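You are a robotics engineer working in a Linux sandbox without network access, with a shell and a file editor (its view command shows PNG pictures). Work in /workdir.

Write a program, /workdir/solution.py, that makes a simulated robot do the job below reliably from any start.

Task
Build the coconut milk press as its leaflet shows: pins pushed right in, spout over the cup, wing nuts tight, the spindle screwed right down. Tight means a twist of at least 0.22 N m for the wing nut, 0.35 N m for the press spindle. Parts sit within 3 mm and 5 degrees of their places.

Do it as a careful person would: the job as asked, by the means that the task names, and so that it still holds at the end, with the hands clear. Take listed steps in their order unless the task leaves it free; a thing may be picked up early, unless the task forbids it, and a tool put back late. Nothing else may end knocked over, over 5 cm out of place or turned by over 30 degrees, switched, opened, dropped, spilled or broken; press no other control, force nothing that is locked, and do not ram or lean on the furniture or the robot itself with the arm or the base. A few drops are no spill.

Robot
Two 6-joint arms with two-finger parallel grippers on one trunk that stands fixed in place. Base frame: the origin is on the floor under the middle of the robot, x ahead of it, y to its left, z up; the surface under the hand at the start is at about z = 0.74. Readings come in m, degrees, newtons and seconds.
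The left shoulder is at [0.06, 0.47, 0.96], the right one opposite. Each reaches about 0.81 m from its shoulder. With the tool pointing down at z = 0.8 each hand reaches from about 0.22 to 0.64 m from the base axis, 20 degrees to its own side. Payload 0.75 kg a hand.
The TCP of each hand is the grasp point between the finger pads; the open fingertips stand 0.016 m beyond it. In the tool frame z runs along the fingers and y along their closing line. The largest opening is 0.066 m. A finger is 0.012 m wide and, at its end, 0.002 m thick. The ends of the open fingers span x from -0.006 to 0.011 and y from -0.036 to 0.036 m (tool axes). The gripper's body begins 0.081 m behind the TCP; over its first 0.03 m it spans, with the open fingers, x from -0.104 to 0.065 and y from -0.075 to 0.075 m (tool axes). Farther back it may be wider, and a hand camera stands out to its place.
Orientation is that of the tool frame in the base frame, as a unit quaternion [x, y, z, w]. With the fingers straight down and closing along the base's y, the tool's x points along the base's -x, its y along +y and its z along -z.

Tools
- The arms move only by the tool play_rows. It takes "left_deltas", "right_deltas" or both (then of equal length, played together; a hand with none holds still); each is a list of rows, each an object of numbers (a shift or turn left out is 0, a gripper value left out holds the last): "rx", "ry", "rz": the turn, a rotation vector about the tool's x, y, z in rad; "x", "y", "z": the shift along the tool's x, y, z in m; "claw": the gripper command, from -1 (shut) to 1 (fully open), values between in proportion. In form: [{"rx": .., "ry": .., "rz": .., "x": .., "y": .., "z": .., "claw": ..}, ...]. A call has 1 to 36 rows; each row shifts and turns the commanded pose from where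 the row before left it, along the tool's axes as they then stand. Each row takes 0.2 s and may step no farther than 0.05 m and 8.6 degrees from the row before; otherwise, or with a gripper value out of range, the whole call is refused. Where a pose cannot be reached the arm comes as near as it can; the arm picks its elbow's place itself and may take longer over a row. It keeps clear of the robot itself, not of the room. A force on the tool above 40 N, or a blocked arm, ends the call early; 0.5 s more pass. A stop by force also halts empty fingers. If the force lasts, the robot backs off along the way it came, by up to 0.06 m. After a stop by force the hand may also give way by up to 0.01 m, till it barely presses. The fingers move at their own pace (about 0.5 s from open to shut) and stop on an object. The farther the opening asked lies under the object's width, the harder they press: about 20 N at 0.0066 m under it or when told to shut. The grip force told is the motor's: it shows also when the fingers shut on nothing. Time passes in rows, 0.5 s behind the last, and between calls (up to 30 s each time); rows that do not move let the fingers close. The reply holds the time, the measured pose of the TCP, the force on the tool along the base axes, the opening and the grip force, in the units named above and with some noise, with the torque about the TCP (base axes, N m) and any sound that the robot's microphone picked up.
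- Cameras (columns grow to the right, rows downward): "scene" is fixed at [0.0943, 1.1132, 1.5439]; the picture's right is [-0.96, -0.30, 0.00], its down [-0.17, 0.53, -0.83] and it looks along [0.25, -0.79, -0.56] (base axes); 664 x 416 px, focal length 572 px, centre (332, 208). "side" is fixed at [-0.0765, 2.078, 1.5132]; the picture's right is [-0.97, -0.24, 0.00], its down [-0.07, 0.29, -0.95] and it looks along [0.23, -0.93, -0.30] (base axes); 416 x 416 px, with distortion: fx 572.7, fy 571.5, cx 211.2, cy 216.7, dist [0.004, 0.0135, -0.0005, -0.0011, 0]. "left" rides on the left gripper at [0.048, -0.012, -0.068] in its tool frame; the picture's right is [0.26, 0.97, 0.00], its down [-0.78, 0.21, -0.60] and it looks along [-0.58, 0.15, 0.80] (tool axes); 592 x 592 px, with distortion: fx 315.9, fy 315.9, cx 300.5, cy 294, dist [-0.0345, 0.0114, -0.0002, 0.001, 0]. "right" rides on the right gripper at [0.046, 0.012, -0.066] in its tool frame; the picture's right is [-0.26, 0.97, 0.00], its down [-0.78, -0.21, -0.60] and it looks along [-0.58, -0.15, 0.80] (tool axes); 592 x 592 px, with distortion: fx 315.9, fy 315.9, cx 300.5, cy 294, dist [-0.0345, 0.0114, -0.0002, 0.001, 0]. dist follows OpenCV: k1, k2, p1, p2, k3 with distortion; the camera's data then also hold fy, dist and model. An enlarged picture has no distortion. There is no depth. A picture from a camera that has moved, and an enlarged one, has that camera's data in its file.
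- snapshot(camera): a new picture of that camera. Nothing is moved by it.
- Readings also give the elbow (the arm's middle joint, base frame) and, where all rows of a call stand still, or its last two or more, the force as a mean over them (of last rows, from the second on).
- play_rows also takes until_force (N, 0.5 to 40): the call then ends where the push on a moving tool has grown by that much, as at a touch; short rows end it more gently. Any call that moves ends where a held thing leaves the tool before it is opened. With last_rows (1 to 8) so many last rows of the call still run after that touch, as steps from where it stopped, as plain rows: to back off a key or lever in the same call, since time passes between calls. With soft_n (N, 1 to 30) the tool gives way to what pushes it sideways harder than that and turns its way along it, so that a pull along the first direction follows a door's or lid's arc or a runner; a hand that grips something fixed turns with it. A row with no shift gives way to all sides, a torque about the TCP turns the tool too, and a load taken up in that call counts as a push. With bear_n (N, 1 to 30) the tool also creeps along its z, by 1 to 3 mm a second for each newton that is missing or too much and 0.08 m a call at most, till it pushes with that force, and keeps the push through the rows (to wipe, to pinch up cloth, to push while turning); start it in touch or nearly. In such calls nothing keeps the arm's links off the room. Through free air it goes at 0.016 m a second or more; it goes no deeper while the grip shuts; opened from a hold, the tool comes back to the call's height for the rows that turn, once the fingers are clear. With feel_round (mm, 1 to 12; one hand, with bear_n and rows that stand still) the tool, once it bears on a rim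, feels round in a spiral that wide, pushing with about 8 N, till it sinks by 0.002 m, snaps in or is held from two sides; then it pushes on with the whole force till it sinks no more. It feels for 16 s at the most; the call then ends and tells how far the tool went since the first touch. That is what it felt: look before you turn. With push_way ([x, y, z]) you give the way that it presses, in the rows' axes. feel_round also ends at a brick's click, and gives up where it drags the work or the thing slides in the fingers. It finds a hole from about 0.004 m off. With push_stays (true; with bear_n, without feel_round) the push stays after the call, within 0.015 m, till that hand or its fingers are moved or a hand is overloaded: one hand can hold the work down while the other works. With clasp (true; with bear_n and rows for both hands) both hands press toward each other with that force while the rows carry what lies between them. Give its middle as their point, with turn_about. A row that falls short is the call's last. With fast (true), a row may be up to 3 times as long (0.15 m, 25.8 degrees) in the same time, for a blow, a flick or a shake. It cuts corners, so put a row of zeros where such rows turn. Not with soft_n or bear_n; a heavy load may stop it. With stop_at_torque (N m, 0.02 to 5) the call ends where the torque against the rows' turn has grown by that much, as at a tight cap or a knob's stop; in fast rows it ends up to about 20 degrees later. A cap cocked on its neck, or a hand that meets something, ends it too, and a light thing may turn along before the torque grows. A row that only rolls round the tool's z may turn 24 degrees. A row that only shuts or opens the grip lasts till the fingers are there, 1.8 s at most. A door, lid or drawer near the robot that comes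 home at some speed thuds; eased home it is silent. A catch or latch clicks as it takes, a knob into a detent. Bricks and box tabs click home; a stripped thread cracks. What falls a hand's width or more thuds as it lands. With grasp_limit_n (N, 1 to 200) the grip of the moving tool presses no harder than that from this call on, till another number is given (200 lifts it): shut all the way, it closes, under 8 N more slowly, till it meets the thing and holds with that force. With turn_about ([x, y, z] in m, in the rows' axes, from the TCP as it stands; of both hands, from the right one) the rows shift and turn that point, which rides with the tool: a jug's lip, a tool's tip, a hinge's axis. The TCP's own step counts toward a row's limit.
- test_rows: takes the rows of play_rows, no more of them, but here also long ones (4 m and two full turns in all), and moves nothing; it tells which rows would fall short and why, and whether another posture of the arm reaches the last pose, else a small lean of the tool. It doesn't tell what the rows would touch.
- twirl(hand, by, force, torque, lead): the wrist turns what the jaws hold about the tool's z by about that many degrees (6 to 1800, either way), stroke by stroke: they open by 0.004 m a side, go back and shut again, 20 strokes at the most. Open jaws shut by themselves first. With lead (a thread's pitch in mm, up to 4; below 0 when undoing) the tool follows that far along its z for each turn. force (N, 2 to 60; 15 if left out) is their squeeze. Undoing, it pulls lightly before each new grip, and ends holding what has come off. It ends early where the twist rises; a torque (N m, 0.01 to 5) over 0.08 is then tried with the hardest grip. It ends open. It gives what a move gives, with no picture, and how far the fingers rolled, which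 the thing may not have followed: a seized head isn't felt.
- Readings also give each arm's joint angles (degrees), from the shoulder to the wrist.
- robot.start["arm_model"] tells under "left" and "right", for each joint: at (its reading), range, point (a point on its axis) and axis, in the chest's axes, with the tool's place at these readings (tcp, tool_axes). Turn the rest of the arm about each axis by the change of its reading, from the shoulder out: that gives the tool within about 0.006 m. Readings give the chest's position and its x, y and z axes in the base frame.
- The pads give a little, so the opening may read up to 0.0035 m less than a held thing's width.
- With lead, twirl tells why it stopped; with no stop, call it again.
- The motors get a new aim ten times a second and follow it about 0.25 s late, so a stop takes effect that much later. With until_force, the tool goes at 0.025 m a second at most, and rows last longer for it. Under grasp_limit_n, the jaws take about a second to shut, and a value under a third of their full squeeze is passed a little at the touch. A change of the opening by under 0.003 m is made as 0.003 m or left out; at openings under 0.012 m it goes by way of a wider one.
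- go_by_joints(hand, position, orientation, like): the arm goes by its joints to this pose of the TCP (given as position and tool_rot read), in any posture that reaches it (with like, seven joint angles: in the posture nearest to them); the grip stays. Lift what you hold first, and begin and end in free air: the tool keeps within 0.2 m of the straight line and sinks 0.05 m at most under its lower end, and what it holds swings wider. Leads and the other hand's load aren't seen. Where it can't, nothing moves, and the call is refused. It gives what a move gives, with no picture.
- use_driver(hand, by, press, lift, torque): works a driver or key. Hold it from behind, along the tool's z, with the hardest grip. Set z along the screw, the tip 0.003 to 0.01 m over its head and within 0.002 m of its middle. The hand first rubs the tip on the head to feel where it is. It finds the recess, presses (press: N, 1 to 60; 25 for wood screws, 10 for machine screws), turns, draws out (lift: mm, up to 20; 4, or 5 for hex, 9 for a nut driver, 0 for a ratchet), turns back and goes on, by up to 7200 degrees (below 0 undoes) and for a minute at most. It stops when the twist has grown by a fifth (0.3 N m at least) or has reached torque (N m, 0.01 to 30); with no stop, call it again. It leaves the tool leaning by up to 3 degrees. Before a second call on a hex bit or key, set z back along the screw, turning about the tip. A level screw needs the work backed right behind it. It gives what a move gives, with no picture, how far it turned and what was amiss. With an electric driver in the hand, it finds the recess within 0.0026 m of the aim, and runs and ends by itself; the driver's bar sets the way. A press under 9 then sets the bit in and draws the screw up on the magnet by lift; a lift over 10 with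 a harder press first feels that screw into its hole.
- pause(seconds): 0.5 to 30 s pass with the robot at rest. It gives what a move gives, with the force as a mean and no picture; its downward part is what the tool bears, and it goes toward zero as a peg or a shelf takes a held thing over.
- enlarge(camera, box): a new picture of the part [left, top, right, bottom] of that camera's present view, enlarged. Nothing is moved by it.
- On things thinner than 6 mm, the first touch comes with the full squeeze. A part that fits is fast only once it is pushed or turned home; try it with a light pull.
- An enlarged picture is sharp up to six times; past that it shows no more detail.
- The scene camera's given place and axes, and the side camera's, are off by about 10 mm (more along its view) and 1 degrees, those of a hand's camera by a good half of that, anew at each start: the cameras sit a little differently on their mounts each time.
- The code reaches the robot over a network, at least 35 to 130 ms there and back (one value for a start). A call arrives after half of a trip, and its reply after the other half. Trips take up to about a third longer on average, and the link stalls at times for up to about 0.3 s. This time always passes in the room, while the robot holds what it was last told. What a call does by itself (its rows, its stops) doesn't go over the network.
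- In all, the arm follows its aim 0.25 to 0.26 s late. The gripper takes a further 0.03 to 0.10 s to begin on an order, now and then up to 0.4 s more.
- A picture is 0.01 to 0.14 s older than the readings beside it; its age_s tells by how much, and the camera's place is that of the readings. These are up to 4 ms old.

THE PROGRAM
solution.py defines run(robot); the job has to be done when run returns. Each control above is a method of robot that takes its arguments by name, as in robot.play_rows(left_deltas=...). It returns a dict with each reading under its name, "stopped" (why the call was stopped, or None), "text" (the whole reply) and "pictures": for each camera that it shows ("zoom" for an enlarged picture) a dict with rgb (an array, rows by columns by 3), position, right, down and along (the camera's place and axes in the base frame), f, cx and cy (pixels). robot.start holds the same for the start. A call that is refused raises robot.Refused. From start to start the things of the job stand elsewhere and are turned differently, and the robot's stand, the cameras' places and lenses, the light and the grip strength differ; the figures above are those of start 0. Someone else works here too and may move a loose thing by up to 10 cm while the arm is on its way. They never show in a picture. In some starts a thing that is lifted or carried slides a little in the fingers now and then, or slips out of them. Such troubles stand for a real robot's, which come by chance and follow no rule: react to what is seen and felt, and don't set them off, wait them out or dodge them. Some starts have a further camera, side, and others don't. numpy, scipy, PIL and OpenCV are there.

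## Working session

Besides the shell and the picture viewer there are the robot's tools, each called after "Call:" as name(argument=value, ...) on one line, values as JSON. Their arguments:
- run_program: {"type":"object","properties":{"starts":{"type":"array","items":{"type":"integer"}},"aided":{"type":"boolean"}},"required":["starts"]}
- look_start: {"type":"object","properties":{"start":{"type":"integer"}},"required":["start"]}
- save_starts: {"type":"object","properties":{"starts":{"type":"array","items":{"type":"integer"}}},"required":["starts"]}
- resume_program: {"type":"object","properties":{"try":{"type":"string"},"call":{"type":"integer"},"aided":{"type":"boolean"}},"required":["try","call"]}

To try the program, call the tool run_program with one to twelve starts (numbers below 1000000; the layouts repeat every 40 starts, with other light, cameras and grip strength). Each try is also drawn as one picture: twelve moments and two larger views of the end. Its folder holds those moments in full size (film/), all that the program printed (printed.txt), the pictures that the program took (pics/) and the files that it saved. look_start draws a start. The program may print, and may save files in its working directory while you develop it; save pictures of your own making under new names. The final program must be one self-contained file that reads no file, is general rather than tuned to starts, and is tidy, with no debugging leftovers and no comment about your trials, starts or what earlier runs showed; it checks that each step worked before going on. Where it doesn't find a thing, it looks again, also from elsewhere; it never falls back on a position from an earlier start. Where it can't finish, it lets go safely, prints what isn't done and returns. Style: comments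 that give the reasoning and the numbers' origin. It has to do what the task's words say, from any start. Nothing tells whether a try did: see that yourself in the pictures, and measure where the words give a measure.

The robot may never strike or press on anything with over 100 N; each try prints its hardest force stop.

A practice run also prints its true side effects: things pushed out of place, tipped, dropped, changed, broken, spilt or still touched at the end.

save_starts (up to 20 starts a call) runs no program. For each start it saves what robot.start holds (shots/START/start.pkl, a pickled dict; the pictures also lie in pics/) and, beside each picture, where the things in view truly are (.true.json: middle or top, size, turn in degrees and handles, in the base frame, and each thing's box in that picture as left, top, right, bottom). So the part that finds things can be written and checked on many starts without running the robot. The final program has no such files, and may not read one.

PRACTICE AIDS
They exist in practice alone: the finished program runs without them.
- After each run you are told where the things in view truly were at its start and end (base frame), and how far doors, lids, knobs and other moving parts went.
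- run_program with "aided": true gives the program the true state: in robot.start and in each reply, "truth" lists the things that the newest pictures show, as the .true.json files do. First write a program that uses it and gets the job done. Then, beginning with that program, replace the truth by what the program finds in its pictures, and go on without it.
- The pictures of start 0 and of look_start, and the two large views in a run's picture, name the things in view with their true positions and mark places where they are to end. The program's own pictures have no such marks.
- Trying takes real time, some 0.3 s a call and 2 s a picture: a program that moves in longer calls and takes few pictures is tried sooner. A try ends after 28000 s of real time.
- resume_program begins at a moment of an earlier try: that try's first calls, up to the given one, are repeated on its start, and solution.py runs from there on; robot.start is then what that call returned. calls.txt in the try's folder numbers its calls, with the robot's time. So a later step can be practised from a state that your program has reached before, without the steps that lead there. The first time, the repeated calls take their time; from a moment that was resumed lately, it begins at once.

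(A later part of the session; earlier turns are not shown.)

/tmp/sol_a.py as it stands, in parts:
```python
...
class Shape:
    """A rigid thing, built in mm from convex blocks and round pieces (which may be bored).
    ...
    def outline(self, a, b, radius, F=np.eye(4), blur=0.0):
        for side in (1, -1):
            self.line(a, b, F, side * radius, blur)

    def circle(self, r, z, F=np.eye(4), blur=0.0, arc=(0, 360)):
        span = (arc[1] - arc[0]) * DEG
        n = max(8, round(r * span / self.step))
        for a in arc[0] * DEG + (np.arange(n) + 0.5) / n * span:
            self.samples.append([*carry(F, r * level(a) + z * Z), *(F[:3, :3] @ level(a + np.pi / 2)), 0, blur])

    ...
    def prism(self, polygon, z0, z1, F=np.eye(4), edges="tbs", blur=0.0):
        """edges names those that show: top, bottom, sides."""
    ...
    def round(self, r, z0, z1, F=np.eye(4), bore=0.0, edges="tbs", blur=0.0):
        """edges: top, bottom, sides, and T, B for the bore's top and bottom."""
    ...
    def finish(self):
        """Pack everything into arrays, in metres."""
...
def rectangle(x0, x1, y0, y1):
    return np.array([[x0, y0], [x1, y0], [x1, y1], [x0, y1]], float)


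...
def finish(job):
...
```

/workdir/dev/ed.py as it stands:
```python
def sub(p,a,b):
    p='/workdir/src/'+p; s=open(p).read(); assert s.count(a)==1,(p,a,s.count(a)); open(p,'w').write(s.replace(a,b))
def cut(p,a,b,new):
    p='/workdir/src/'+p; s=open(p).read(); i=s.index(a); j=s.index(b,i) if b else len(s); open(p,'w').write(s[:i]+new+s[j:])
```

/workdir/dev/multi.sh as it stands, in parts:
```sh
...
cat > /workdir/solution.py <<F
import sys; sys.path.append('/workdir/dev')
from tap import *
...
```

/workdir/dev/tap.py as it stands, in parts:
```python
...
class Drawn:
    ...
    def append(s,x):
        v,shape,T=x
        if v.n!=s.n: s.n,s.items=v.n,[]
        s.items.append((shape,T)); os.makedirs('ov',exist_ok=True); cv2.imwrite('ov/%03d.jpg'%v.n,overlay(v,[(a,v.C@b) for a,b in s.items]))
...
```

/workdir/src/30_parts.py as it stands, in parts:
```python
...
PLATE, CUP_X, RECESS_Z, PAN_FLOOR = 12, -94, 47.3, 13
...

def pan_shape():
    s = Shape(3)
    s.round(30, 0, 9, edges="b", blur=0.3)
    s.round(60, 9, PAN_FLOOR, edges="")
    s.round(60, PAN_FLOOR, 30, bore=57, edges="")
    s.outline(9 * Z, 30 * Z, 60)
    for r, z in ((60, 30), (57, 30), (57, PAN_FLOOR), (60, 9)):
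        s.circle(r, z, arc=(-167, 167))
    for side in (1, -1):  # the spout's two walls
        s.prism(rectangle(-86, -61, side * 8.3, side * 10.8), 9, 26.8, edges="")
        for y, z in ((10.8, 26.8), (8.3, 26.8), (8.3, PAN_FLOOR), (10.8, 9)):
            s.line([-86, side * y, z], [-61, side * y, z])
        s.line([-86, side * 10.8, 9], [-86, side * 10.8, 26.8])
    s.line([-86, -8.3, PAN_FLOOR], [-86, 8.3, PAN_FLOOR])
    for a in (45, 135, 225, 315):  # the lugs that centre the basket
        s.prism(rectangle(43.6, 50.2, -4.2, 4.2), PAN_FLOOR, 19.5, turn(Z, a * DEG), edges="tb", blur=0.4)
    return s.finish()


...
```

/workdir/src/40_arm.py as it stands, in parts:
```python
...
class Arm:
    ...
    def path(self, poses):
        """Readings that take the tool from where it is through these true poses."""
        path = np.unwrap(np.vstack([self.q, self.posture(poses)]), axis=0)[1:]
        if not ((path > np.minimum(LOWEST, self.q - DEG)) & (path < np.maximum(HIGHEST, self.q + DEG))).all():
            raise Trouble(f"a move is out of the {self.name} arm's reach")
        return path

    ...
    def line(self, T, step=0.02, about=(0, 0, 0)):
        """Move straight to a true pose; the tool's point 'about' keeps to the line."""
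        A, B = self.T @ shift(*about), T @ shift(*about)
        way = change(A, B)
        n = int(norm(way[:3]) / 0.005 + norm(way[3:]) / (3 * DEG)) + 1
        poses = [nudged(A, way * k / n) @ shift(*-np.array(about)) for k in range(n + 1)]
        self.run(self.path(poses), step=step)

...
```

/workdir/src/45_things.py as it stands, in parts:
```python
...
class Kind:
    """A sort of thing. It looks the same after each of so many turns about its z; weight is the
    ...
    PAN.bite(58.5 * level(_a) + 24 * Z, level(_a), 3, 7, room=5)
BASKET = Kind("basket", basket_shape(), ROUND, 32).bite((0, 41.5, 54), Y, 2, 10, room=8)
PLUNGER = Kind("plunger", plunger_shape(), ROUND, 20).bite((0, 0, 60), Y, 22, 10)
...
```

```bash
cd /workdir; W=175 dev/lg 040_start65 "## pan" | head -100
```

```text
## pan
pan plan 0.30 True ('left', ([58.5, 0. , 24. ]), 3, 10, 10, ([0.39, 0.04, 0.79])) 0.1s
 v91 hover 0.67 [ 0.05 17.43 0.71 0.2 0.18 0.54]
Trouble: the pan lies otherwise than it seemed.
pan plan 0.31 True ('left', ([58.5, 0. , 24. ]), 3, 10, 10, ([0.39, 0.04, 0.79])) 0.1s
 v92 hover 0.66 [ 0.28 2.36 0.86 0.09 -0.17 2.62]
 width 2.3 of 3.0 [ 0.12 0.08 0.14 -0.05 -0.02 -0.03]
 v93 hold 0.62 share 0.14 [ 0.03 -0.55 3.91 -5.13 3.06 0.31]
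 v94 hold 0.63 share 0.13 [ 0.05 -0.41 0.18 -1.67 -0.61 0.14]
 lined up, doubt 1.51 [ 1.6 -2.55 -13.09 0.2 0.12 -0.06]
Trouble: the base isn't where it was seen.
right score 0.49 [ 1.39 0.22 0.47 -0.16 0.03 -0.17]
Trouble: no camera can be brought to look there.
 v100 hold 0.61 share 0.15 [ 0.12 -0.24 -0.54 -0.63 -0.44 0.1 ]
 v101 hold 0.59 share 0.15 [ 0.06 -0.31 -0.03 -1.09 -0.41 0.5 ]
 lined up, doubt 1.50 [ 1.33 -0.34 -12.16 -0.05 0.68 -0.3 ]
Trouble: the base isn't where it was seen.
right score 0.51 [ 1.1 -0.42 0.17 -0.1 -0.03 -0.21]
Trouble: no camera can be brought to look there.
 v107 hold 0.58 share 0.16 [ 0.15 -0.4 0.06 -1.02 -0.45 0.28]
 v108 hold 0.51 share 0.17 [-0.05 -0.13 -1.54 0.91 0.71 -0.89]
 v109 hold 0.55 share 0.96 [ 1.22 -3.35 -5.51 -10.52 -0.25 -2.3 ]
 v110 close pan 0.79 [413.48 248.84 763.74] tilt 0
 put down 0.79 [ 0.99 -1.89 -2.28 0.75 -0.21 -58.19]
pan plan 0.15 True ('left', ([-29.25, -50.66, 24. ]), 3, 20, 20, ([0.39, 0.04, 0.79])) 0.2s
 v111 hover 0.75 [-0.13 2.61 0.36 -0.05 0.08 3.08]
 width 3.2 of 3.0 [ 1.04 -0.14 1.25 -0.07 -0.07 -0.43]
 v112 hold 0.67 share 0.21 [ 0.68 -0.58 -0.68 0.4 -1.22 0.29]
 v113 hold 0.29 share 0.23 [-1.25 -0.32 1.8 1.84 -0.02 0.71]
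 v114 hold 0.16 share 0.83 [ 3.05 -2.28 -4.63 5.61 12.99 -3.32]
Trouble: the pan doesn't show in the hand.
 v115 hold 0.28 share 0.20 [-1.42 0.42 -3.46 -3.68 -4.72 1.64]
 v116 hold 0.28 share 0.81 [ 10.77 -10.93 25.35 24.3 9.82 -6. ]
 v117 hold 0.29 share 0.22 [-0.83 1.31 1.57 2.67 -1.28 0.98]
 v118 hold 0.19 share 0.82 [ 3.47 -10.15 20.06 42.18 -0. -3.09]
 v119 close pan 0.11 [518.86 76.67 757.13] tilt 3
 put down 0.11 [ -45.22 41.23 -13.74 0.99 2.86 -167.55]
Trouble: the pan isn't where it was seen.
pan 0.8s [(0.84, [556, -16, 754]), (0.84, [556, -16, 754]), (0.84, [556, -16, 754]), (0.84, [556, -16, 754]), (0.77, [572, -25, 754])]
 v121 close pan 0.80 [555.78 -17.33 753.87] tilt 0
pan plan 2.17 True ('right', ([-15.14, -56.51, 24. ]), 3, 30, 30, ([0.39, 0.04, 0.79])) 0.0s
 v122 hover 0.17 [ 1.15 -1.36 25.4 -22.05 6.51 -5.84]
Trouble: the pan isn't where it was seen.
pan 1.0s [(0.86, [559, 70, 753]), (0.86, [559, 70, 753]), (0.66, [578, 84, 753]), (0.24, [548, 81, 758]), (0.24, [497, -203, 765])]
 v124 close pan 0.86 [559.59 70.57 753.4 ] tilt 0
pan plan 1.34 True ('left', ([-29.25, 50.66, 24. ]), 3, 20, 20, ([0.39, 0.04, 0.79])) 0.2s
 v125 hover 0.73 [ 1.19 2.97 0.09 0.56 -0.48 -1.37]
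Trouble: the fingers don't get round the pan.
Giving up: the fingers don't get round the pan.
Not done: pan, basket, plunger, crosshead, left nut, right nut, spindle.
== cpu 158 s, mem 413 MB, robot 905.3 s, wall 1248
== checkpoint end call 532 t 1248
```

```bash
cd /workdir; V=1 W=175 dev/lg 040_start65 "## pan" | sed -n 8,40p; S=400 dev/mo q3 040_start65 94 95 96 97 98 108 112 113 114 116 119 122
```

```text
 v93 hold 0.62 share 0.14 [ 0.03 -0.55 3.91 -5.13 3.06 0.31]
 v94 hold 0.63 share 0.13 [ 0.05 -0.41 0.18 -1.67 -0.61 0.14]
 v95 left base 0.76 share 0.02 [ 0.19 -0.04 0.03 -0.03 0. 0.23]
 v95 left pan 0.60 share 0.14 [ 0.03 -0.1 0.16 -0.67 -0.27 0.08]
 doubt 2.61 [0.15 0.99 0.03]
 v96 right base 0.65 share 0.33 [ 0.67 -1.71 1.31 -0.35 0. -0.26]
 v96 right pan 0.23 share 0.95 [ 0.06 2.79 -0.07 -0.76 -0.52 0.29]
 doubt 1.92 [0.13 0.99 0.07]
 v97 right base 0.64 share 0.32 [ 0.66 -1.41 0.61 -0.17 -0.06 -0.18]
 v97 right pan 0.19 share 0.95 [ 0.14 1.12 0.65 0.05 -0.08 0.07]
 doubt 1.66 [0.12 0.99 0.09]
 v98 right base 0.65 share 0.32 [ 0.72 -1.16 0.49 -0.12 -0.11 -0.15]
 v98 right pan 0.20 share 0.95 [ 0.04 2.19 0.16 -0.7 -0.38 0.28]
 lined up, doubt 1.51 [ 1.6 -2.55 -13.09 0.2 0.12 -0.06]
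Trouble: the base isn't where it was seen.
right score 0.49 [ 1.39 0.22 0.47 -0.16 0.03 -0.17]
Trouble: no camera can be brought to look there.
 v100 hold 0.61 share 0.15 [ 0.12 -0.24 -0.54 -0.63 -0.44 0.1 ]
 v101 hold 0.59 share 0.15 [ 0.06 -0.31 -0.03 -1.09 -0.41 0.5 ]
 v102 left base 0.73 share 0.03 [ 0.04 -0.01 0.01 -0.02 0. 0.18]
 v102 left pan 0.58 share 0.16 [ 0.13 -0.21 -0.49 -0.81 -0.5 -0. ]
 doubt 2.59 [0.16 0.99 0.02]
 v103 right base 0.66 share 0.37 [ 0.83 0.18 1.2 -0.4 0.12 -0.25]
 v103 right pan 0.21 share 0.92 [ 0.12 4.27 1.26 1.7 0.38 -0.57]
 doubt 1.91 [0.15 0.99 0.05]
 v104 right base 0.67 share 0.36 [ 0.66 -0.6 0.61 -0.14 -0.04 -0.13]
 v104 right pan 0.16 share 0.92 [ 0.03 1.73 0.57 0.37 0.08 -0.05]
 doubt 1.66 [0.14 0.99 0.07]
 v105 right base 0.67 share 0.36 [ 0.71 -0.6 0.51 -0.1 -0.05 -0.11]
 v105 right pan 0.17 share 0.93 [ 0.19 -0.3 -0.3 -0.09 0.07 0.15]
 lined up, doubt 1.50 [ 1.33 -0.34 -12.16 -0.05 0.68 -0.3 ]
Trouble: the base isn't where it was seen.
right score 0.51 [ 1.1 -0.42 0.17 -0.1 -0.03 -0.21]
```

```bash
cd /workdir; sed -n 150,317p src/60_find.py
```

```text
        places = places[view.sees(places + 0.01 * Z, blinds=leaflet) & (places[:, 0] > 0.6 if kind is LEAFLET else self.in_reach(places))]
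        rests = [np.eye(4)]
        if kind in PARTS:
            places[:, 2] = self.rig.top(places)
            heights = np.array([carry(rest, kind.weight)[2] for rest in kind.rests])
            if thorough or not kind.stands:
                rests = [r for r, height in zip(kind.rests, heights) if thorough or height < 1.6 * heights.min()]
        if kind is POST:  # it stands only in a holder
            rests = [rest for rest in rests if abs(rest[2, 2]) < 0.5]
        poses = [T for _, T in self.hits(view, kind, rests, places, reach) if not self.ruled_out(kind, T, view.eye)]
        poses = poses[:4 * kind.count + 2 * len(rests)]
        for board in self.found(FRAME_BOARD):
            for holder in HOLDERS.get(kind, []):
                fits = [refine(view, kind.shape, board.T @ T, Fit(board.T @ T, spread(3, (1, 1, 4))), reach=10) for T in holder]
                poses += [fit.T for fit in sorted(fits, key=lambda fit: -fit.score)[:2] if fit.score > 0.3]
        return poses

    def in_reach(self, places):
        """Whether places lie beyond the table's near edge and where a hand can get to."""
        far = np.min([norm((places - arm.shoulder)[..., :2], axis=-1) for arm in self.rig.arms], 0)
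        return (places[..., 0] > 0.23) & (far < 0.8)

    def found(self, kind):
        return [t for t in self.rig.things if t.kind is kind]

    def ruled_out(self, kind, T, eye):
        """Whether a thing so placed would be off the table or in a known one, or is just that one seen amiss."""
        if kind is not LEAFLET and not self.in_reach(carry(T, kind.shape.middle)):
            return True
        if kind not in PARTS:
            return any(norm(t.middle - carry(T, kind.shape.middle)) < 0.18 for t in self.rig.things if t.kind in TOPS)
        points = carry(T, 0.8 * kind.balls[:, :3] + 0.2 * kind.shape.middle)
        covered = np.zeros(len(points), bool)
        for thing in self.rig.things:
            if thing.kind in (*PARTS, LEAFLET) and norm(thing.middle - points[0]) < 2 * kind.shape.size + thing.shape.size + 0.1:
                back = inv(thing.T)
                if (thing.shape.gap(carry(back, points)) < -1.5 * MM).mean() > 0.15:
                    return True
                covered |= thing.shape.hides(carry(back, eye), carry(back, points + 0.03 * unit(points - eye)), 1.5 * MM)
        return covered.mean() > 0.6

    def leads(self, view, kind, thorough, near=None):
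        """Fits of a kind in a view, the best first."""
        blinds = self.eyes.blinds(None)
        fits = [self.pin_down(view, kind, T, blinds, 3 + 20 * kind.shape.size) for T in self.guesses(view, kind, thorough, near)]
        return sorted((fit for fit in fits if fit.share > 0.5), key=lambda fit: -fit.merit)

    def close_fit(self, view, kind, T, blinds):
        """The best fit in a close view of a thing that should be at the pose T."""
        fit = self.pin_down(view, kind, T, blinds, 4, tries=80)
        if fit.merit < SURE:
            fit = max(fit, self.pin_down(view, kind, T, blinds, 8, 10, 200), key=lambda fit: fit.merit)
        return fit

    def close_up(self, kind, T):
        """Look closely at where a thing is thought to be; gives the best fit there."""
        guess = Thing(kind, T)
        view = self.eyes.watch(self.rig.arms, guess.middle, guess.shape.size + 0.02, 0.17 + guess.shape.size, 60, [guess])
        fits = [self.close_fit(view, kind, T, self.eyes.blinds(None))]
        if kind is PAN:  # but for its spout, it looks the same after each quarter turn
            fits += [self.pin_down(view, kind, fits[0].T @ turn(Z, a * DEG), self.eyes.blinds(None)) for a in (90, 180, 270)]
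        if fits[0].merit < SURE or kind is NUT:  # a nut's rests look alike from afar
            fits += self.leads(view, kind, not kind.stands, guess.middle)[:1]
        fit = max(fits, key=lambda fit: fit.merit)
        self.eyes.drawn.append((view, kind.shape, inv(view.C) @ fit.T))
        print('  v%d close %s %.2f' % (view.n, kind.name, fit.merit), carry(fit.T, kind.shape.middle) / MM, 'tilt %.0f' % (angle(fit.T[:3, 2], Z) / DEG))
        return fit

    def search(self, views, kind, thorough=False):
        """Add what is missing of a kind to the known things. Nothing counts as found till a second,
        closer look from elsewhere has borne it out."""
        def adopt(fit):
            if self.missing([kind]) and not self.ruled_out(kind, fit.T, fit.eye):
                self.rig.things.append(Thing(kind, fit.T))

        if not self.missing([kind]):
            return
        t0 = time.time()
        leads = sorted((fit for view in views for fit in self.leads(view, kind, thorough)), key=lambda fit: -fit.merit)
        print(kind.name, '%.1fs' % (time.time() - t0), [(round(float(f.merit), 2), (carry(f.T, kind.shape.middle) * 1e3).astype(int).tolist()) for f in leads[:5]])
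        tried, likely = [], []
        for fit in leads:
            middle = carry(fit.T, kind.shape.middle)
            if (self.missing([kind]) and fit.merit > max([0.45] + [f.merit - 0.15 for f in likely][kind.count - 1:]) and len(tried) < kind.count + 2
                    and all(norm(middle - p) > 0.02 for p in tried) and not self.ruled_out(kind, fit.T, fit.eye)):
                tried.append(middle)
                with contextlib.suppress(Trouble):  # where no camera gets, no hand would
                    fit = fit if kind is LEAFLET else self.close_up(kind, fit.T)
                    if fit.merit > SURE:
                        adopt(fit)
                    elif fit.merit > LIKELY:
                        likely.append(fit)
        for fit in sorted(likely, key=lambda fit: -fit.merit):
            adopt(fit)

    def missing(self, kinds):
        return [kind for kind in kinds if len(self.found(kind)) < kind.count]

    def tour(self, places, radius, slope):
        views = []
        for x, y in places:
            with contextlib.suppress(Trouble):  # the other places' pictures overlap this one's
                views.append(self.eyes.watch([self.rig.arms[int(y < 0)]], np.array([x, y, TABLE]), radius, 0.5, slope))
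        return views

    def find(self, kinds, near=None):
        """Search the table, ever more closely and from other sides, till all of these kinds are found."""
        fine = [(0.36, 0.42), (0.62, 0.42), (0.6, 0.18), (0.36, 0.16), (0.36, -0.12), (0.6, -0.14), (0.6, -0.4), (0.36, -0.4)]
        rounds = [([(0.47, 0.32), (0.47, -0.27)], 0.26, 65, False), (fine, 0.18, 75, False), ([], 0, 0, True), (fine, 0.18, 50, True)]
        if near is not None:
            rounds = [([near[:2]], 0.16, 70, False), ([near[:2]], 0.18, 50, False), ([], 0, 0, True), *rounds]
        views = []
        for places, radius, slope, thorough in rounds:
            if self.missing(kinds):
                views = self.tour(places, radius, slope) or views
                for kind in kinds:
                    self.search(views, kind, thorough)
        return not self.missing(kinds)

    def in_press(self, thing):
        """Look for a part where it last was in the press, or hanging in it. Tells whether it is there."""
        turns = np.arange(0, 180, 30 if thing.kind in (NUT, SPINDLE) else 180) * DEG
        for slope in (50, 25):
            with contextlib.suppress(Trouble):
                view = self.eyes.watch(self.rig.arms, thing.middle, thing.shape.size + 0.03, 0.2 + thing.shape.size, slope, [thing])
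                priors = [Fit(thing.T @ turn(Z, a), spread(off, (off, off, 12))) for a in turns for off in (3, 9)]
                fit = locate(view, thing.shape, priors, self.eyes.blinds(thing), tries=100)
                self.eyes.drawn.append((view, thing.shape, inv(view.C) @ fit.T))
                print('  v%d in press %s %.2f share %.2f' % (view.n, thing.name, fit.merit / thing.kind.clarity, fit.share), change(thing.T, fit.T) / np.repeat([MM, DEG], 3))
                if fit.merit > (LIKELY + 0.1) * thing.kind.clarity and fit.share > 0.3:
                    thing.attach(self.base)
                    thing.T = fit.T
                    return True
        return False

    def find_again(self, thing):
        """Look for a thing that has been moved or dropped, first round where it was."""
        if thing is self.base:
            return self.relocate(next(arm for arm in self.rig.arms if not arm.held))
        if np.abs(carry(inv(self.base.T), thing.middle)[:2]).max() < 0.1 and self.in_press(thing):
            return
        self.rig.things.remove(thing)
        self.find([thing.kind], thing.middle)

    def survey(self):
        """Calibrate the arms and find everything. Till then the arms keep above the tallest part
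        (a post on its board) and above the leaflet, which stands at the back."""
        rig = self.rig
        unknown = [obstacle("table's load", 180, 1000, -900, 900, 0, 920), obstacle("table's back", 620, 1000, -900, 900, 0, 1010)]
        rig.things += unknown
        try:
            self.look_round()
        finally:
            rig.things.remove(unknown[0])
            if self.found(LEAFLET):
                rig.things.remove(unknown[1])

    def look_round(self):
        rig = self.rig
        for arm in rig.arms:
            self.eyes.find_mount(arm)
        self.first_sight()
        for arm in rig.arms * 4:
            self.calibrate(arm)
        for arm in rig.arms:
            if self.missing([LEAFLET]):
                self.search([self.eyes.watch([arm], np.array([0.78, self.base.middle[1], 0.87]), 0.3, 0.6, 45)], LEAFLET)
        self.find((FRAME_BOARD, BASKET_BOARD, *PARTS))
```

View /workdir/v/q3.png

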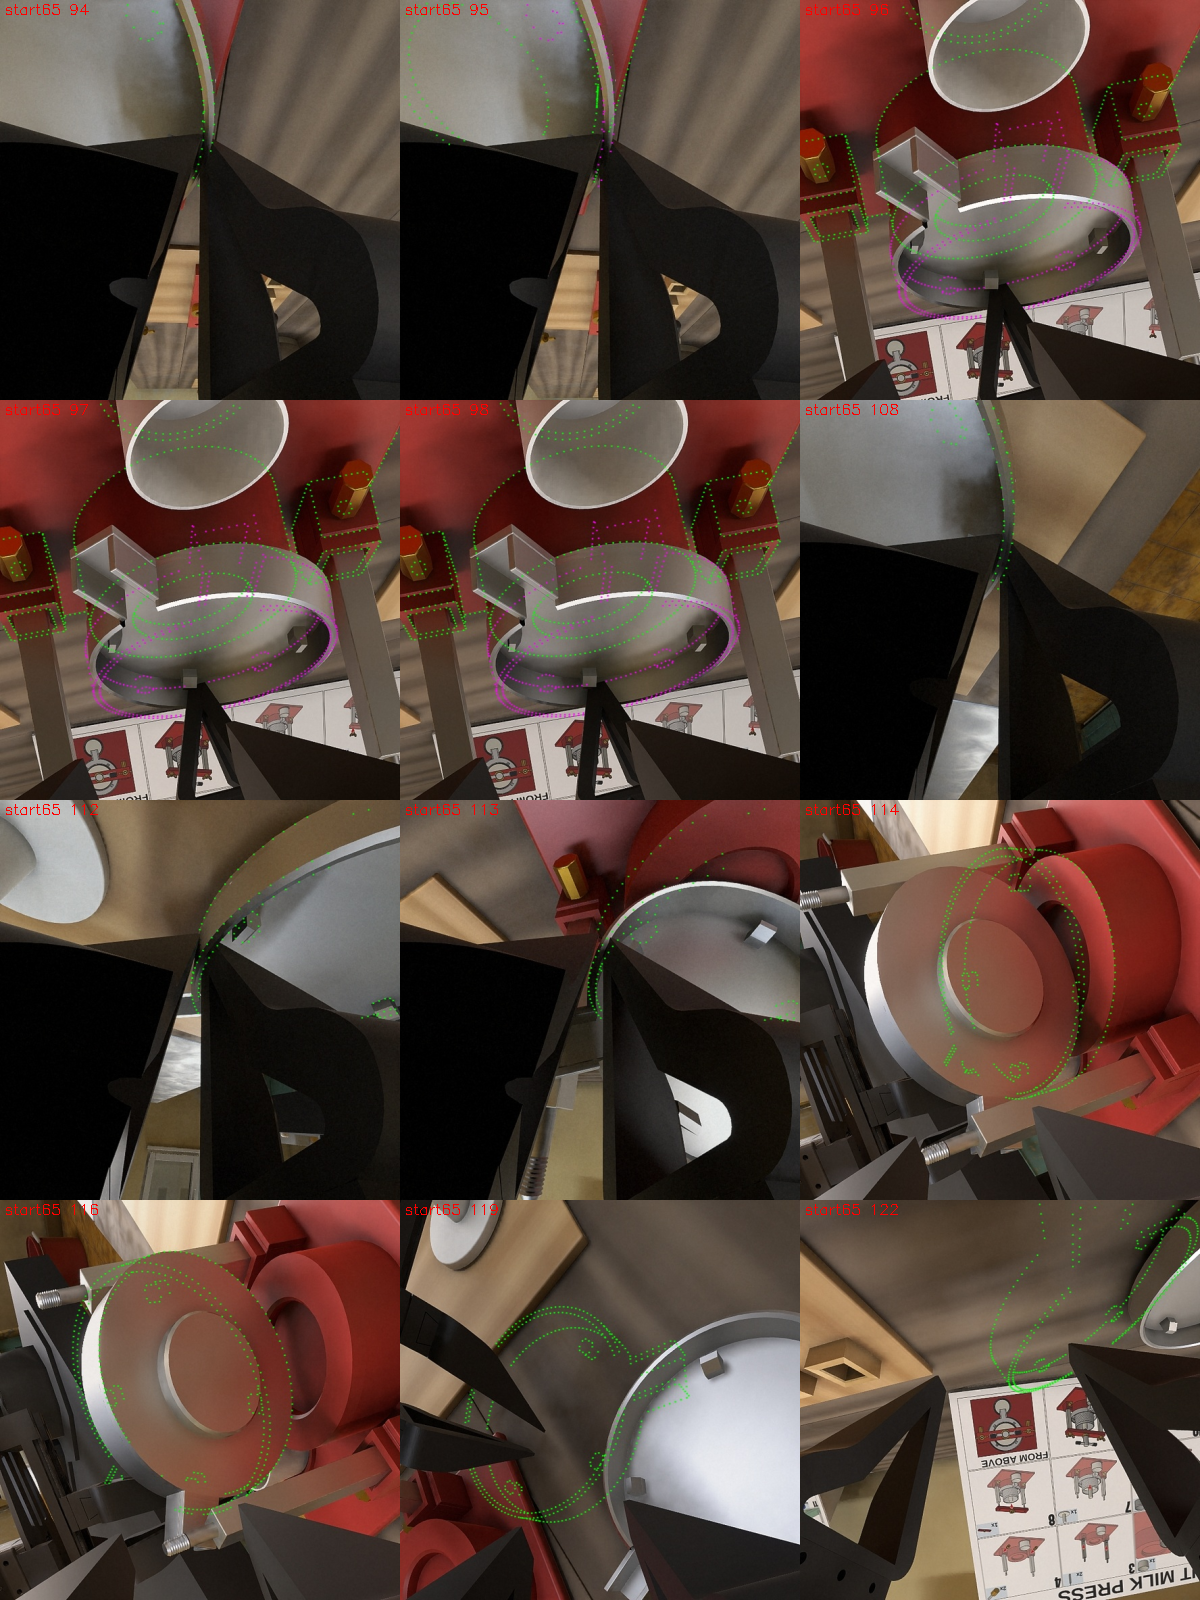

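```bash
cd /workdir; sed -n 1,149p src/60_find.py
```

```text
# ---------------------------------------------------------------- finding things

# Merits of a fit: beyond doubt even from afar, and good enough in a close-up.
SURE, LIKELY = 0.72, 0.55


def patches(view, colour, height):
    """Patches of a colour, largest first, as (area in square metres, place if it lies at this height)."""
    mask = cv2.morphologyEx(view.colours()[colour].astype(np.uint8), cv2.MORPH_CLOSE, np.ones((5, 5), np.uint8))
    _, _, stats, centres = cv2.connectedComponentsWithStats(mask)
    places = view.on_level(centres[1:], height)
    areas = stats[1:, cv2.CC_STAT_AREA] * (view.project(places)[1] / view.f) ** 2
    return sorted(zip(areas, places), key=lambda p: -p[0])


def lying(kind, rest, yaw, place):
    """The pose of a part in one of its rests, with its middle over a place on a level top."""
    T = turn(Z, yaw) @ rest
    return moved(T, place - carry(T, kind.shape.middle) * [1, 1, 0])


class Finder:
    """Finds the base, the boards and the loose parts, wherever they are."""

    def __init__(self, rig, eyes):
        self.rig, self.eyes = rig, eyes
        self.base = None

    def first_sight(self):
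        """The base is the largest red thing on the table. The arms aren't calibrated yet."""
        left, right = self.rig.arms
        for arm, y in ((left, 0.05), (right, -0.05), (left, 0.25), (right, -0.25)):
            place = np.array([0.48, y, TABLE])
            for radius in (0.5, 0.18):
                view = self.eyes.watch([arm], place, radius, 0.42, 60)
                found = [p for area, p in patches(view, "red", TABLE + 0.02) if area > 0.01 and 0.2 < p[0] < 0.8]
                if not found:
                    break
                place = found[0] - 0.02 * Z
            else:
                priors = [Fit(lying(BASE, np.eye(4), yaw, place), spread((10, 10, 15), (3, 3, 7)))
                          for yaw in np.arange(0, 360, 20) * DEG]
                fit = locate(view, BASE.shape, priors, tries=60)
                fit = refine(view, BASE.shape, fit.T, Fit(fit.T, spread(20, 5)))
                print('first', fit.score)
                if fit.score > 0.55:
                    if not self.base:
                        self.base = Thing(BASE, fit.T)
                        self.rig.things.append(self.base)
                    self.base.T = self.eyes.sighted(view, fit)[0]
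                    return
        raise Trouble("the base is nowhere to be seen")

    def calibrate(self, arm, off=3.0):
        """Look at the base, which may be so many mm off, from one more posture unlike those before."""
        eyes, base = self.eyes, self.base
        before = np.array([s[1] for s in eyes.sightings if s[0] is arm]).reshape(-1, 6)

        def dislike(_, q, toward):
            novelty = norm((q[..., None, :] - before) * [1, 1, 1, 1, 1, 0.5], axis=-1).min(-1, initial=1.4)
            return -1.5 * novelty + np.maximum(np.abs(q[..., 3]) - 1.5, 0)

        view = eyes.watch([arm], base.middle, 0.15, 0.33, 55, [base], dislike)
        across = lever(base.middle - view.eye)
        prior = Fit(base.T, across @ eyes.camera_doubt(view) @ across.T + spread((off, off, 1), (0.3, 0.3, off / 2)))
        fit = locate(view, BASE.shape, [prior], eyes.blinds(base), tries=100, keep=4)
        fit = refine(view, BASE.shape, fit.T, Fit(fit.T, spread(20, 5)), eyes.blinds(base))
        print(arm.name, 'score %.2f' % fit.score, change(prior.T, fit.T, BASE.shape.middle) / np.repeat([MM, DEG], 3))
        if fit.score > LIKELY:
            base.T, misfit = eyes.sighted(view, fit)
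        return fit.score > LIKELY

    def relocate(self, arm):
        """Find the base where it has been moved to."""
        self.eyes.spell += 1
        if not (self.calibrate(arm, 10) or self.calibrate(self.rig.other(arm), 35)):
            self.first_sight()
        for arm in self.rig.other(arm), arm:
            self.calibrate(arm)

    def grounded(self, kind, T, eye):
        """The pose T slid along the line of sight till the part lies on what is under it."""
        corners = carry(T, kind.shape.corners)
        gap = (corners[:, 2] - self.rig.top(corners, 3 * MM)).min()
        sight = carry(T, kind.shape.middle) - eye
        return moved(T, sight * gap / -min(sight[2], -0.3 * norm(sight)))

    def pin_down(self, view, kind, T, blinds, off=3.0, lean=6.0, tries=30):
        """Fit a loose thing near the pose T, which is so many mm and degrees in doubt; parts may lean
        on the edge of a board. What the picture leaves open is settled by the top that it lies on."""
        shape = kind.shape
        doubt = spread((off, off, max(off, 4)), lean) if kind in PARTS else spread((off, off, 4), (0.4, 0.4, 6))
        fit = locate(view, shape, [Fit(T, doubt)], blinds, tries)
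        if kind in PARTS:
            fit = refine(view, shape, fit.T, Fit(self.grounded(kind, fit.T, view.eye), doubt), blinds, 4)
        else:
            fit.T = pose(rot(heading(fit.T[:3, 0]) * Z), (*fit.T[:2, 3], TABLE))
        if kind.colour:  # edges alone are too little to go by
            inside = carry(fit.T, kind.paint)
            u, v = np.round(view.project(inside[view.sees(inside, blinds=blinds)])[0]).astype(int).T
            fit.score *= min(1, 0.5 + (view.colours()[kind.colour][v, u].sum() + 0.25) / (len(u) + 0.5))
        # A round part that is upside down or on its side looks much like one that stands.
        fallen = kind.stands and kind is not POST and fit.T[2, 2] < 0.8
        fit.eye, fit.score = view.eye, fit.score / kind.clarity - 0.1 * fallen
        return fit

    def hits(self, view, kind, rests, places, reach):
        """Coarse search: each rest at each yaw is slid over the picture round each place.
        Gives the best response and pose for each place and rest."""
        shape, hits = kind.shape, []
        for place in places:
            zoom = view.f / view.project(place)[1]
            level = int(np.clip(np.log2(shape.size * zoom / 14), 0, 3))
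            half = np.full(2, min(int(reach * zoom / 2 ** level) + 1, view.SLIDE))
            for rest in rests:
                period = 360 // len(kind.symmetries) if abs(rest[2, 2]) > 0.99 else 360
                best = (0, None)
                yaws = np.arange(0, period, 15 if shape.size < 0.05 or period < 20 else 7.5)
                for yaw in (np.arange(-30, 31, 5) if kind is LEAFLET else yaws) * DEG:  # that faces the robot
                    T = lying(kind, rest, yaw, place)
                    trace = Trace(view, shape, T, None, 80)
                    if trace.share > 0.3 and len(trace) > 12:
                        response = view.slide(trace.uv, trace.bins, trace.weights, level, half)
                        if kind.colour:
                            paint = view.project(carry(T, kind.paint))[0]
                            response += 0.25 * view.slide(paint, view.BINS + COLOURS.index(kind.colour), np.ones(len(paint)), level, half)
                        if response.max() > best[0]:
                            middle = carry(T, shape.middle)
                            step = (np.array(np.unravel_index(response.argmax(), response.shape))[::-1] - half) * 2 ** level
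                            best = response.max(), moved(T, view.on_level(view.project(middle)[0] + step, middle[2]) - middle)
                if best[0]:
                    hits.append(best)
        return sorted(hits, key=lambda hit: -hit[0])

    def guesses(self, view, kind, thorough, near=None):
        """Likely poses of a kind in a view, or only near a place. Unless the search is thorough,
        only the usual rests are tried, and only where the kind's colour shows."""
        size = kind.shape.size
        reach = float(np.clip(0.9 * size, 0.03, 0.06))
        if near is not None:
            places, reach = np.array([near]), max(0.015, 0.35 * size)
        elif kind.colour in ("red", "brass") and not thorough:
            places = [p for area, p in patches(view, kind.colour, TABLE + 0.012) if 0.06 < area / size ** 2 < 4]
            places, reach = np.reshape(places, (-1, 3)), min(0.5 * size, 0.04)
        else:
            places = np.array([(x, y, TABLE) for x in np.arange(0.26, 0.92, 1.4 * reach) for y in np.arange(-0.7, 0.7, 1.4 * reach)])
        leaflet = [(t.shape, t.T, -5 * MM) for t in self.found(LEAFLET)]
```

```bash
cd /workdir; S=400 dev/mo q4 040_start65 91 92 110 111 124 125; grep -n "SHORT\|STOP" runs/040_start65/log.txt | cut -c1-160; export OMP_NUM_THREADS=1 OPENBLAS_NUM_THREADS=1; grep -n "enlarge" runs/040_start65/calls.txt | sed -n '111,116p;125,127p'
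```

```text
166:   SHORT 283 right  (row 4: the arm would meet the robot's body; short by 0.005 m and 1.0 degrees)
456:456 767.0 s enlarge
459:459 772.7 s enlarge
466:466 780.2 s enlarge
474:474 807.0 s enlarge
476:476 813.0 s enlarge
479:479 815.8 s enlarge
515:515 876.6 s enlarge
519:519 887.6 s enlarge
```

View /workdir/v/q4.png

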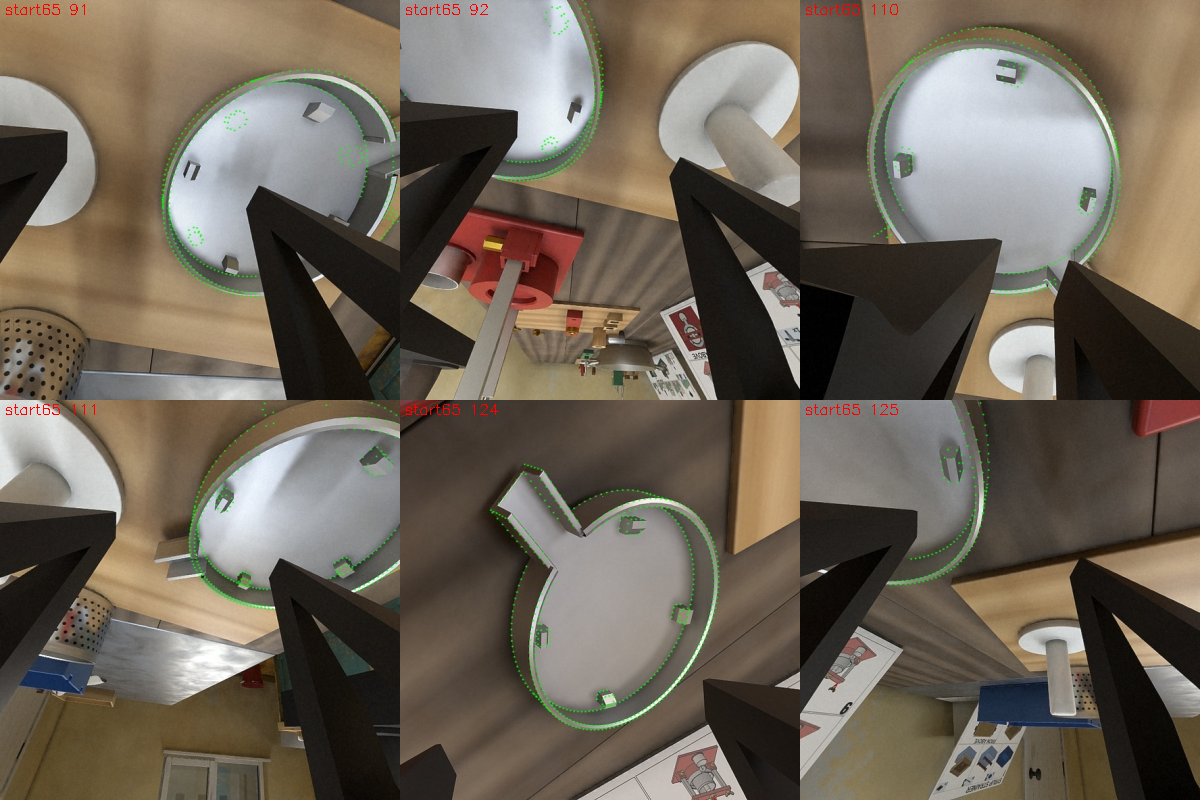

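```bash
cd /workdir; sed -n 95,240p src/20_fit.py; sed -n 1,60p src/10_shape.py
```

```text
        return self.cache["responses", level]

    def slide(self, uv, maps, weights, level, half):
        """The mean response (0 to 1) of these maps at these pixels, shifted by up to half (x, y) pixels of a level."""
        windows = np.lib.stride_tricks.sliding_window_view(self.responses(level), tuple(2 * half[::-1] + 1), (1, 2))
        at = np.clip(np.round(uv / 2 ** level) + 2 * self.SLIDE + 2 - half, 0, np.array(windows.shape[2:0:-1]) - 1).astype(int)
        return np.tensordot(np.float32(weights / weights.sum() / 255), windows[maps, at[:, 1], at[:, 0]], 1)

    def edges_across(self, uv, normals, reach, level=0):
        """Up to four edges that cross each search line: offsets (full-size pixels) and clearness."""
        gx, gy, noise = self.gradients(level)
        scale = 2 ** level
        steps = np.arange(-int(reach / scale) - 2, int(reach / scale) + 3, dtype=np.float32)
        grid = (uv[:, None] / scale + steps[:, None] * normals[:, None]).astype(np.float32)
        nx, ny = normals.T.astype(np.float32)[..., None, None]
        across = along = 0
        for side in (-1.5, 0, 1.5):
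            at = grid + np.float32(side) * np.concatenate([-ny, nx], 2)
            a, b = (cv2.remap(g, at, None, cv2.INTER_LINEAR) for g in (gx, gy))
            across, along = across + (a * nx + b * ny) / 3, along + (b * nx - a * ny) / 3
        g, slant = norm(across, axis=2), norm(along, axis=2)[:, 1:-1]
        before, here, after = g[:, :-2], g[:, 1:-1], g[:, 2:]
        peak = (here > before) & (here >= after) & (slant < 0.5 * here)
        clear = peak * here ** 2 / (here ** 2 + (3 * noise + 0.6) ** 2)
        offsets = steps[1:-1] + 0.5 * (after - before) / np.maximum(2 * here - before - after, 1e-6) * peak
        best = np.argsort(-clear, 1)[:, :4]
        return np.take_along_axis(offsets, best, 1) * scale, np.take_along_axis(clear, best, 1)


class Trace:
    """The edges of a shape at pose T as a view would show them."""

    def __init__(self, view, shape, T, blinds=(), most=500):
        points, seen = shape.edges_from(carry(inv(T), view.eye))
        points = carry(T, points)
        whole = max(seen.sum(), 1)
        seen[seen] = view.sees(points[seen], blinds=blinds)
        self.share = seen.sum() / whole
        index = np.flatnonzero(seen)
        uv, depth = view.project(points[index])
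        # Samples that fall together, as those of a rim seen edge-on do, share one vote.
        cell = 2 * shape.step * MM * view.f / norm(carry(T, shape.middle) - view.eye)
        _, cells, crowds = np.unique(np.floor(uv / cell) @ [1, 4096], return_inverse=True, return_counts=True)
        some = np.linspace(0, len(index) - 1, min(most, len(index))).astype(int)
        index, uv, depth, weights = index[some], uv[some], depth[some], np.minimum(2.5 / crowds[cells[some]], 1)
        along = view.project(points[index] + 1e-4 * shape.tangents[index] @ T[:3, :3].T)[0] - uv
        # An edge that points at the camera has no direction in the picture.
        keep = norm(along, axis=1) * depth / view.f > 0.2e-4
        self.index, self.uv, self.depth, self.weights = index[keep], uv[keep], depth[keep], weights[keep]
        self.points, self.normals = points[self.index], unit(along[keep] @ [[0, 1], [-1, 0]])
        self.bins = np.round(np.arctan2(*self.normals.T[::-1]) / np.pi * view.BINS).astype(int) % view.BINS
        self.blur = shape.blur[self.index] * view.f / self.depth
        # Pixels across the edge for each metre that the sample moves, then for each unit of pose.
        off_axis = ((self.uv - view.centre) * self.normals).sum(1) / view.f
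        self.slope = np.column_stack([self.normals, -off_axis]) @ view.C[:3, :3].T * (view.f / self.depth)[:, None]
        self.J = np.hstack([self.slope, cross(self.points - carry(T, shape.middle), self.slope)])

    def __len__(self):
        return len(self.index)


class Fit:
    """A pose with its covariance (about the shape's middle), and how well the picture bears it
    out: score is the share of the expected edges that were found, share the part that was in view."""

    def __init__(self, T, cov, score=0.0, share=0.0, surprise=0.0):
        self.T, self.cov, self.score, self.share, self.surprise = T, cov, score, share, surprise

    @property
    def merit(self):
        return self.score - 0.004 * self.surprise


def assign(offsets, clear, expected, width):
    """Each sample's likeliest edge offset, and the chance that it has found its edge at all."""
    w = clear * np.exp(-0.5 * ((offsets - expected[:, None]) / width[:, None]) ** 2)
    sharp = w ** 3 + 1e-30
    return (sharp * offsets).sum(1) / sharp.sum(1), w.max(1)


def refine(view, shape, T, prior, blinds=(), reach=6.0):
    """Pull the shape's edges onto the picture's, from T on, weighing them against the prior Fit."""
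    firm = np.linalg.inv(prior.cov)
    reaches = [reach * 0.5 ** k for k in range(4) if reach * 0.5 ** k > 4] + [3.5, 2.5]
    for reach in reaches:
        trace = Trace(view, shape, T, blinds, 500 if reach < 3 else 250)
        if len(trace) < 12:
            return Fit(prior.T, prior.cov)
        offsets, clear = view.edges_across(trace.uv, trace.normals, reach + 2, int(reach > 9))
        away = change(prior.T, T, shape.middle)
        step = np.zeros(6)
        for width in (0.6 * reach, 0.45 * reach, 0.35 * reach):
            width = np.hypot(width, trace.blur)
            target, found = assign(offsets, clear, trace.J @ step, width)
            # Neighbouring samples share their errors, so they count as at most 60 of their own.
            weight = found / width ** 2 * min(1, 60 / len(trace))
            information = firm + trace.J.T @ (trace.J * weight[:, None])
            step = np.linalg.solve(information, trace.J.T @ (weight * target) - firm @ away)
        T = nudged(T, step, carry(T, shape.middle))
    found = assign(offsets, clear, trace.J @ step, np.hypot(1.3, trace.blur))[1]
    away += step
    return Fit(T, np.linalg.inv(information), found @ trace.weights / (trace.weights.sum() + 3), trace.share, away @ firm @ away)


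def scan(view, shape, prior, blinds=(), tries=40, keep=3):
    """Coarse search: poses drawn from the prior are each slid over the picture.
    Gives the best few as (response, pose, pixels of the search grid)."""
    trace = Trace(view, shape, prior.T, blinds, 120)
    if len(trace) < 12:
        return []
    middle = carry(prior.T, shape.middle)
    arms = trace.points - middle
    basis = np.eye(6) * 1e-5
    moves = (view.project(trace.points + basis[:, None, :3] + cross(basis[:, None, 3:], arms))[0] - trace.uv) / 1e-5
    slide = moves.mean(1).T
    slide_cov = slide @ prior.cov @ slide.T
    gain = prior.cov @ slide.T @ np.linalg.inv(slide_cov)
    draws = np.random.default_rng(0).standard_normal((tries, 6)) @ np.linalg.cholesky(prior.cov).T * 1.2
    draws[0] = 0
    draws -= draws @ slide.T @ gain.T  # what is left once the slide is taken out
    warps = np.einsum("kp,pnd->knd", draws, moves)
    width = 3 * np.sqrt(np.diag(slide_cov))
    level = int(np.clip(np.log2(max(np.sqrt((warps ** 2).mean()) / 2.5, width.max() / 24, 1)) + 0.5, 0, 3))
    scale = 2 ** level
    half = np.minimum(np.ceil(width / scale), view.SLIDE).astype(int)
    grid = np.stack(np.meshgrid(*(np.arange(-h, h + 1) for h in half)), -1) * scale
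    far = np.einsum("ijd,de,ije->ij", grid, np.linalg.inv(slide_cov), grid)
    results = []
    for draw, warp in zip(draws, warps):
        response = view.slide(trace.uv + warp, trace.bins, trace.weights, level, half) - 0.004 * far
        best = np.unravel_index(response.argmax(), response.shape)
        results.append((response[best], draw + gain @ grid[best], warp + grid[best]))
    results.sort(key=lambda r: -r[0])
    chosen = []
    for r in results:
        if len(chosen) < keep and all(np.abs(r[2] - c[2]).mean() > scale for c in chosen):
            chosen.append(r)
    return [(response, nudged(prior.T, step, middle), scale) for response, step, _ in chosen]


def locate(view, shape, priors, blinds=(), tries=40, keep=3):
    """The best fit of a shape in a view, starting from one or more prior Fits."""
    starts = [(*s, prior) for prior in priors for s in scan(view, shape, prior, blinds, tries, keep)]
    starts.sort(key=lambda s: -s[0])
    fits = [refine(view, shape, T, prior, blinds, 3.5 * scale + 1.5) for _, T, scale, prior in starts[:keep + len(priors) // 4]]
    return max(fits, key=lambda f: f.merit, default=Fit(priors[0].T, priors[0].cov))


# ---------------------------------------------------------------- shapes

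class Shape:
    """A rigid thing, built in mm from convex blocks and round pieces (which may be bored).

    The solids tell what hides what and what would collide. The samples are points on the edges
    that a camera can see; one with a radius stands for the outline of a round piece or a rounded
    edge, which lies that far beside the sample, square to the line of sight.
    """

    def __init__(self, step=3.0):
        self.step = step
        self.blocks, self.rounds, self.samples, self.corners, self.paint = [], [], [], [], []

    def line(self, a, b, F=np.eye(4), radius=0.0, blur=0.0):
        """A straight edge. blur (mm) is how loosely the picture's edge is tied to it."""
        a, b = carry(F, a), carry(F, b)
        n = max(1, round(norm(b - a) / self.step))
        for t in (np.arange(n) + 0.5) / n:
            self.samples.append([*(a + (b - a) * t), *unit(b - a), radius, blur])

    def outline(self, a, b, radius, F=np.eye(4), blur=0.0):
        for side in (1, -1):
            self.line(a, b, F, side * radius, blur)

    def circle(self, r, z, F=np.eye(4), blur=0.0, arc=(0, 360)):
        span = (arc[1] - arc[0]) * DEG
        n = max(8, round(r * span / self.step))
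        for a in arc[0] * DEG + (np.arange(n) + 0.5) / n * span:
            self.samples.append([*carry(F, r * level(a) + z * Z), *(F[:3, :3] @ level(a + np.pi / 2)), 0, blur])

    def loop(self, polygon, z, F=np.eye(4), blur=0.0):
        for a, b in zip(polygon, np.roll(polygon, -1, 0)):
            self.line([*a, z], [*b, z], F, blur=blur)

    def hull(self, points, F=np.eye(4)):
        """A convex solid that has no edges of its own."""
        points = carry(F, points)
        self.blocks.append(np.unique(ConvexHull(points).equations.round(7), axis=0))
        self.corners += list(points)

    def prism(self, polygon, z0, z1, F=np.eye(4), edges="tbs", blur=0.0):
        """edges names those that show: top, bottom, sides."""
        self.hull([[*p, z] for p in polygon for z in (z0, z1)], F)
        for letter, z in (("b", z0), ("t", z1)):
            if letter in edges:
                self.loop(polygon, z, F, blur)
        if "s" in edges:
            for p in polygon:
                self.line([*p, z0], [*p, z1], F, blur=blur)

    def round(self, r, z0, z1, F=np.eye(4), bore=0.0, edges="tbs", blur=0.0):
        """edges: top, bottom, sides, and T, B for the bore's top and bottom."""
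        self.rounds.append([*carry(F, z0 * Z), *F[:3, 2], z1 - z0, r, bore])
        self.corners += [carry(F, r * level(a) + z * Z) for a in np.arange(16) * np.pi / 8 for z in (z0, z1)]
        for letter, radius, z in (("t", r, z1), ("b", r, z0), ("T", bore, z1), ("B", bore, z0)):
            if letter in edges:
                self.circle(radius, z, F, blur)
```

```bash
cd /workdir; export OMP_NUM_THREADS=1 OPENBLAS_NUM_THREADS=1; cat > /tmp/e1.py <<'E'
import sys; sys.path.append('/workdir/dev')
from ed import *
# --- the spout has to show
cut('30_parts.py','def pan_shape():','    for a in (45, 135, 225, 315):','''def with_spout(s):
    for side in (1, -1):  # its two walls
        s.prism(rectangle(-86, -61, side * 8.3, side * 10.8), 9, 26.8, edges="")
        for y, z in ((10.8, 26.8), (8.3, 26.8), (8.3, PAN_FLOOR), (10.8, 9)):
            s.line([-86, side * y, z], [-61, side * y, z])
        s.line([-86, side * 10.8, 9], [-86, side * 10.8, 26.8])
    s.line([-86, -8.3, PAN_FLOOR], [-86, 8.3, PAN_FLOOR])
    return s


def pan_shape():
    s = Shape(3)
    s.round(30, 0, 9, edges="b", blur=0.3)
    s.round(60, 9, PAN_FLOOR, edges="")
    s.round(60, PAN_FLOOR, 30, bore=57, edges="")
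    s.outline(9 * Z, 30 * Z, 60)
    for r, z in ((60, 30), (57, 30), (57, PAN_FLOOR), (60, 9)):
        s.circle(r, z, arc=(-167, 167))
    with_spout(s)
''')
sub('45_things.py','''BASKET = Kind("basket"''','''SPOUT = Kind("spout", with_spout(Shape(2)).finish())
BASKET = Kind("basket"''')
E
cat dev/ed.py; python /tmp/e1.py; sed -n 58,85p src/30_parts.py
```

```text
def sub(p,a,b):
    p='/workdir/src/'+p; s=open(p).read(); assert s.count(a)==1,(p,a,s.count(a)); open(p,'w').write(s.replace(a,b))
def cut(p,a,b,new):
    p='/workdir/src/'+p; s=open(p).read(); i=s.index(a); j=s.index(b,i) if b else len(s); open(p,'w').write(s[:i]+new+s[j:])

def with_spout(s):
    for side in (1, -1):  # its two walls
        s.prism(rectangle(-86, -61, side * 8.3, side * 10.8), 9, 26.8, edges="")
        for y, z in ((10.8, 26.8), (8.3, 26.8), (8.3, PAN_FLOOR), (10.8, 9)):
            s.line([-86, side * y, z], [-61, side * y, z])
        s.line([-86, side * 10.8, 9], [-86, side * 10.8, 26.8])
    s.line([-86, -8.3, PAN_FLOOR], [-86, 8.3, PAN_FLOOR])
    return s


def pan_shape():
    s = Shape(3)
    s.round(30, 0, 9, edges="b", blur=0.3)
    s.round(60, 9, PAN_FLOOR, edges="")
    s.round(60, PAN_FLOOR, 30, bore=57, edges="")
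    s.outline(9 * Z, 30 * Z, 60)
    for r, z in ((60, 30), (57, 30), (57, PAN_FLOOR), (60, 9)):
        s.circle(r, z, arc=(-167, 167))
    with_spout(s)
    for a in (45, 135, 225, 315):  # the lugs that centre the basket
        s.prism(rectangle(43.6, 50.2, -4.2, 4.2), PAN_FLOOR, 19.5, turn(Z, a * DEG), edges="tb", blur=0.4)
    return s.finish()


def basket_shape():
    s = Shape(2.5)
    s.round(42.5, 0, 65, bore=40.6, edges="tTBbs")
```

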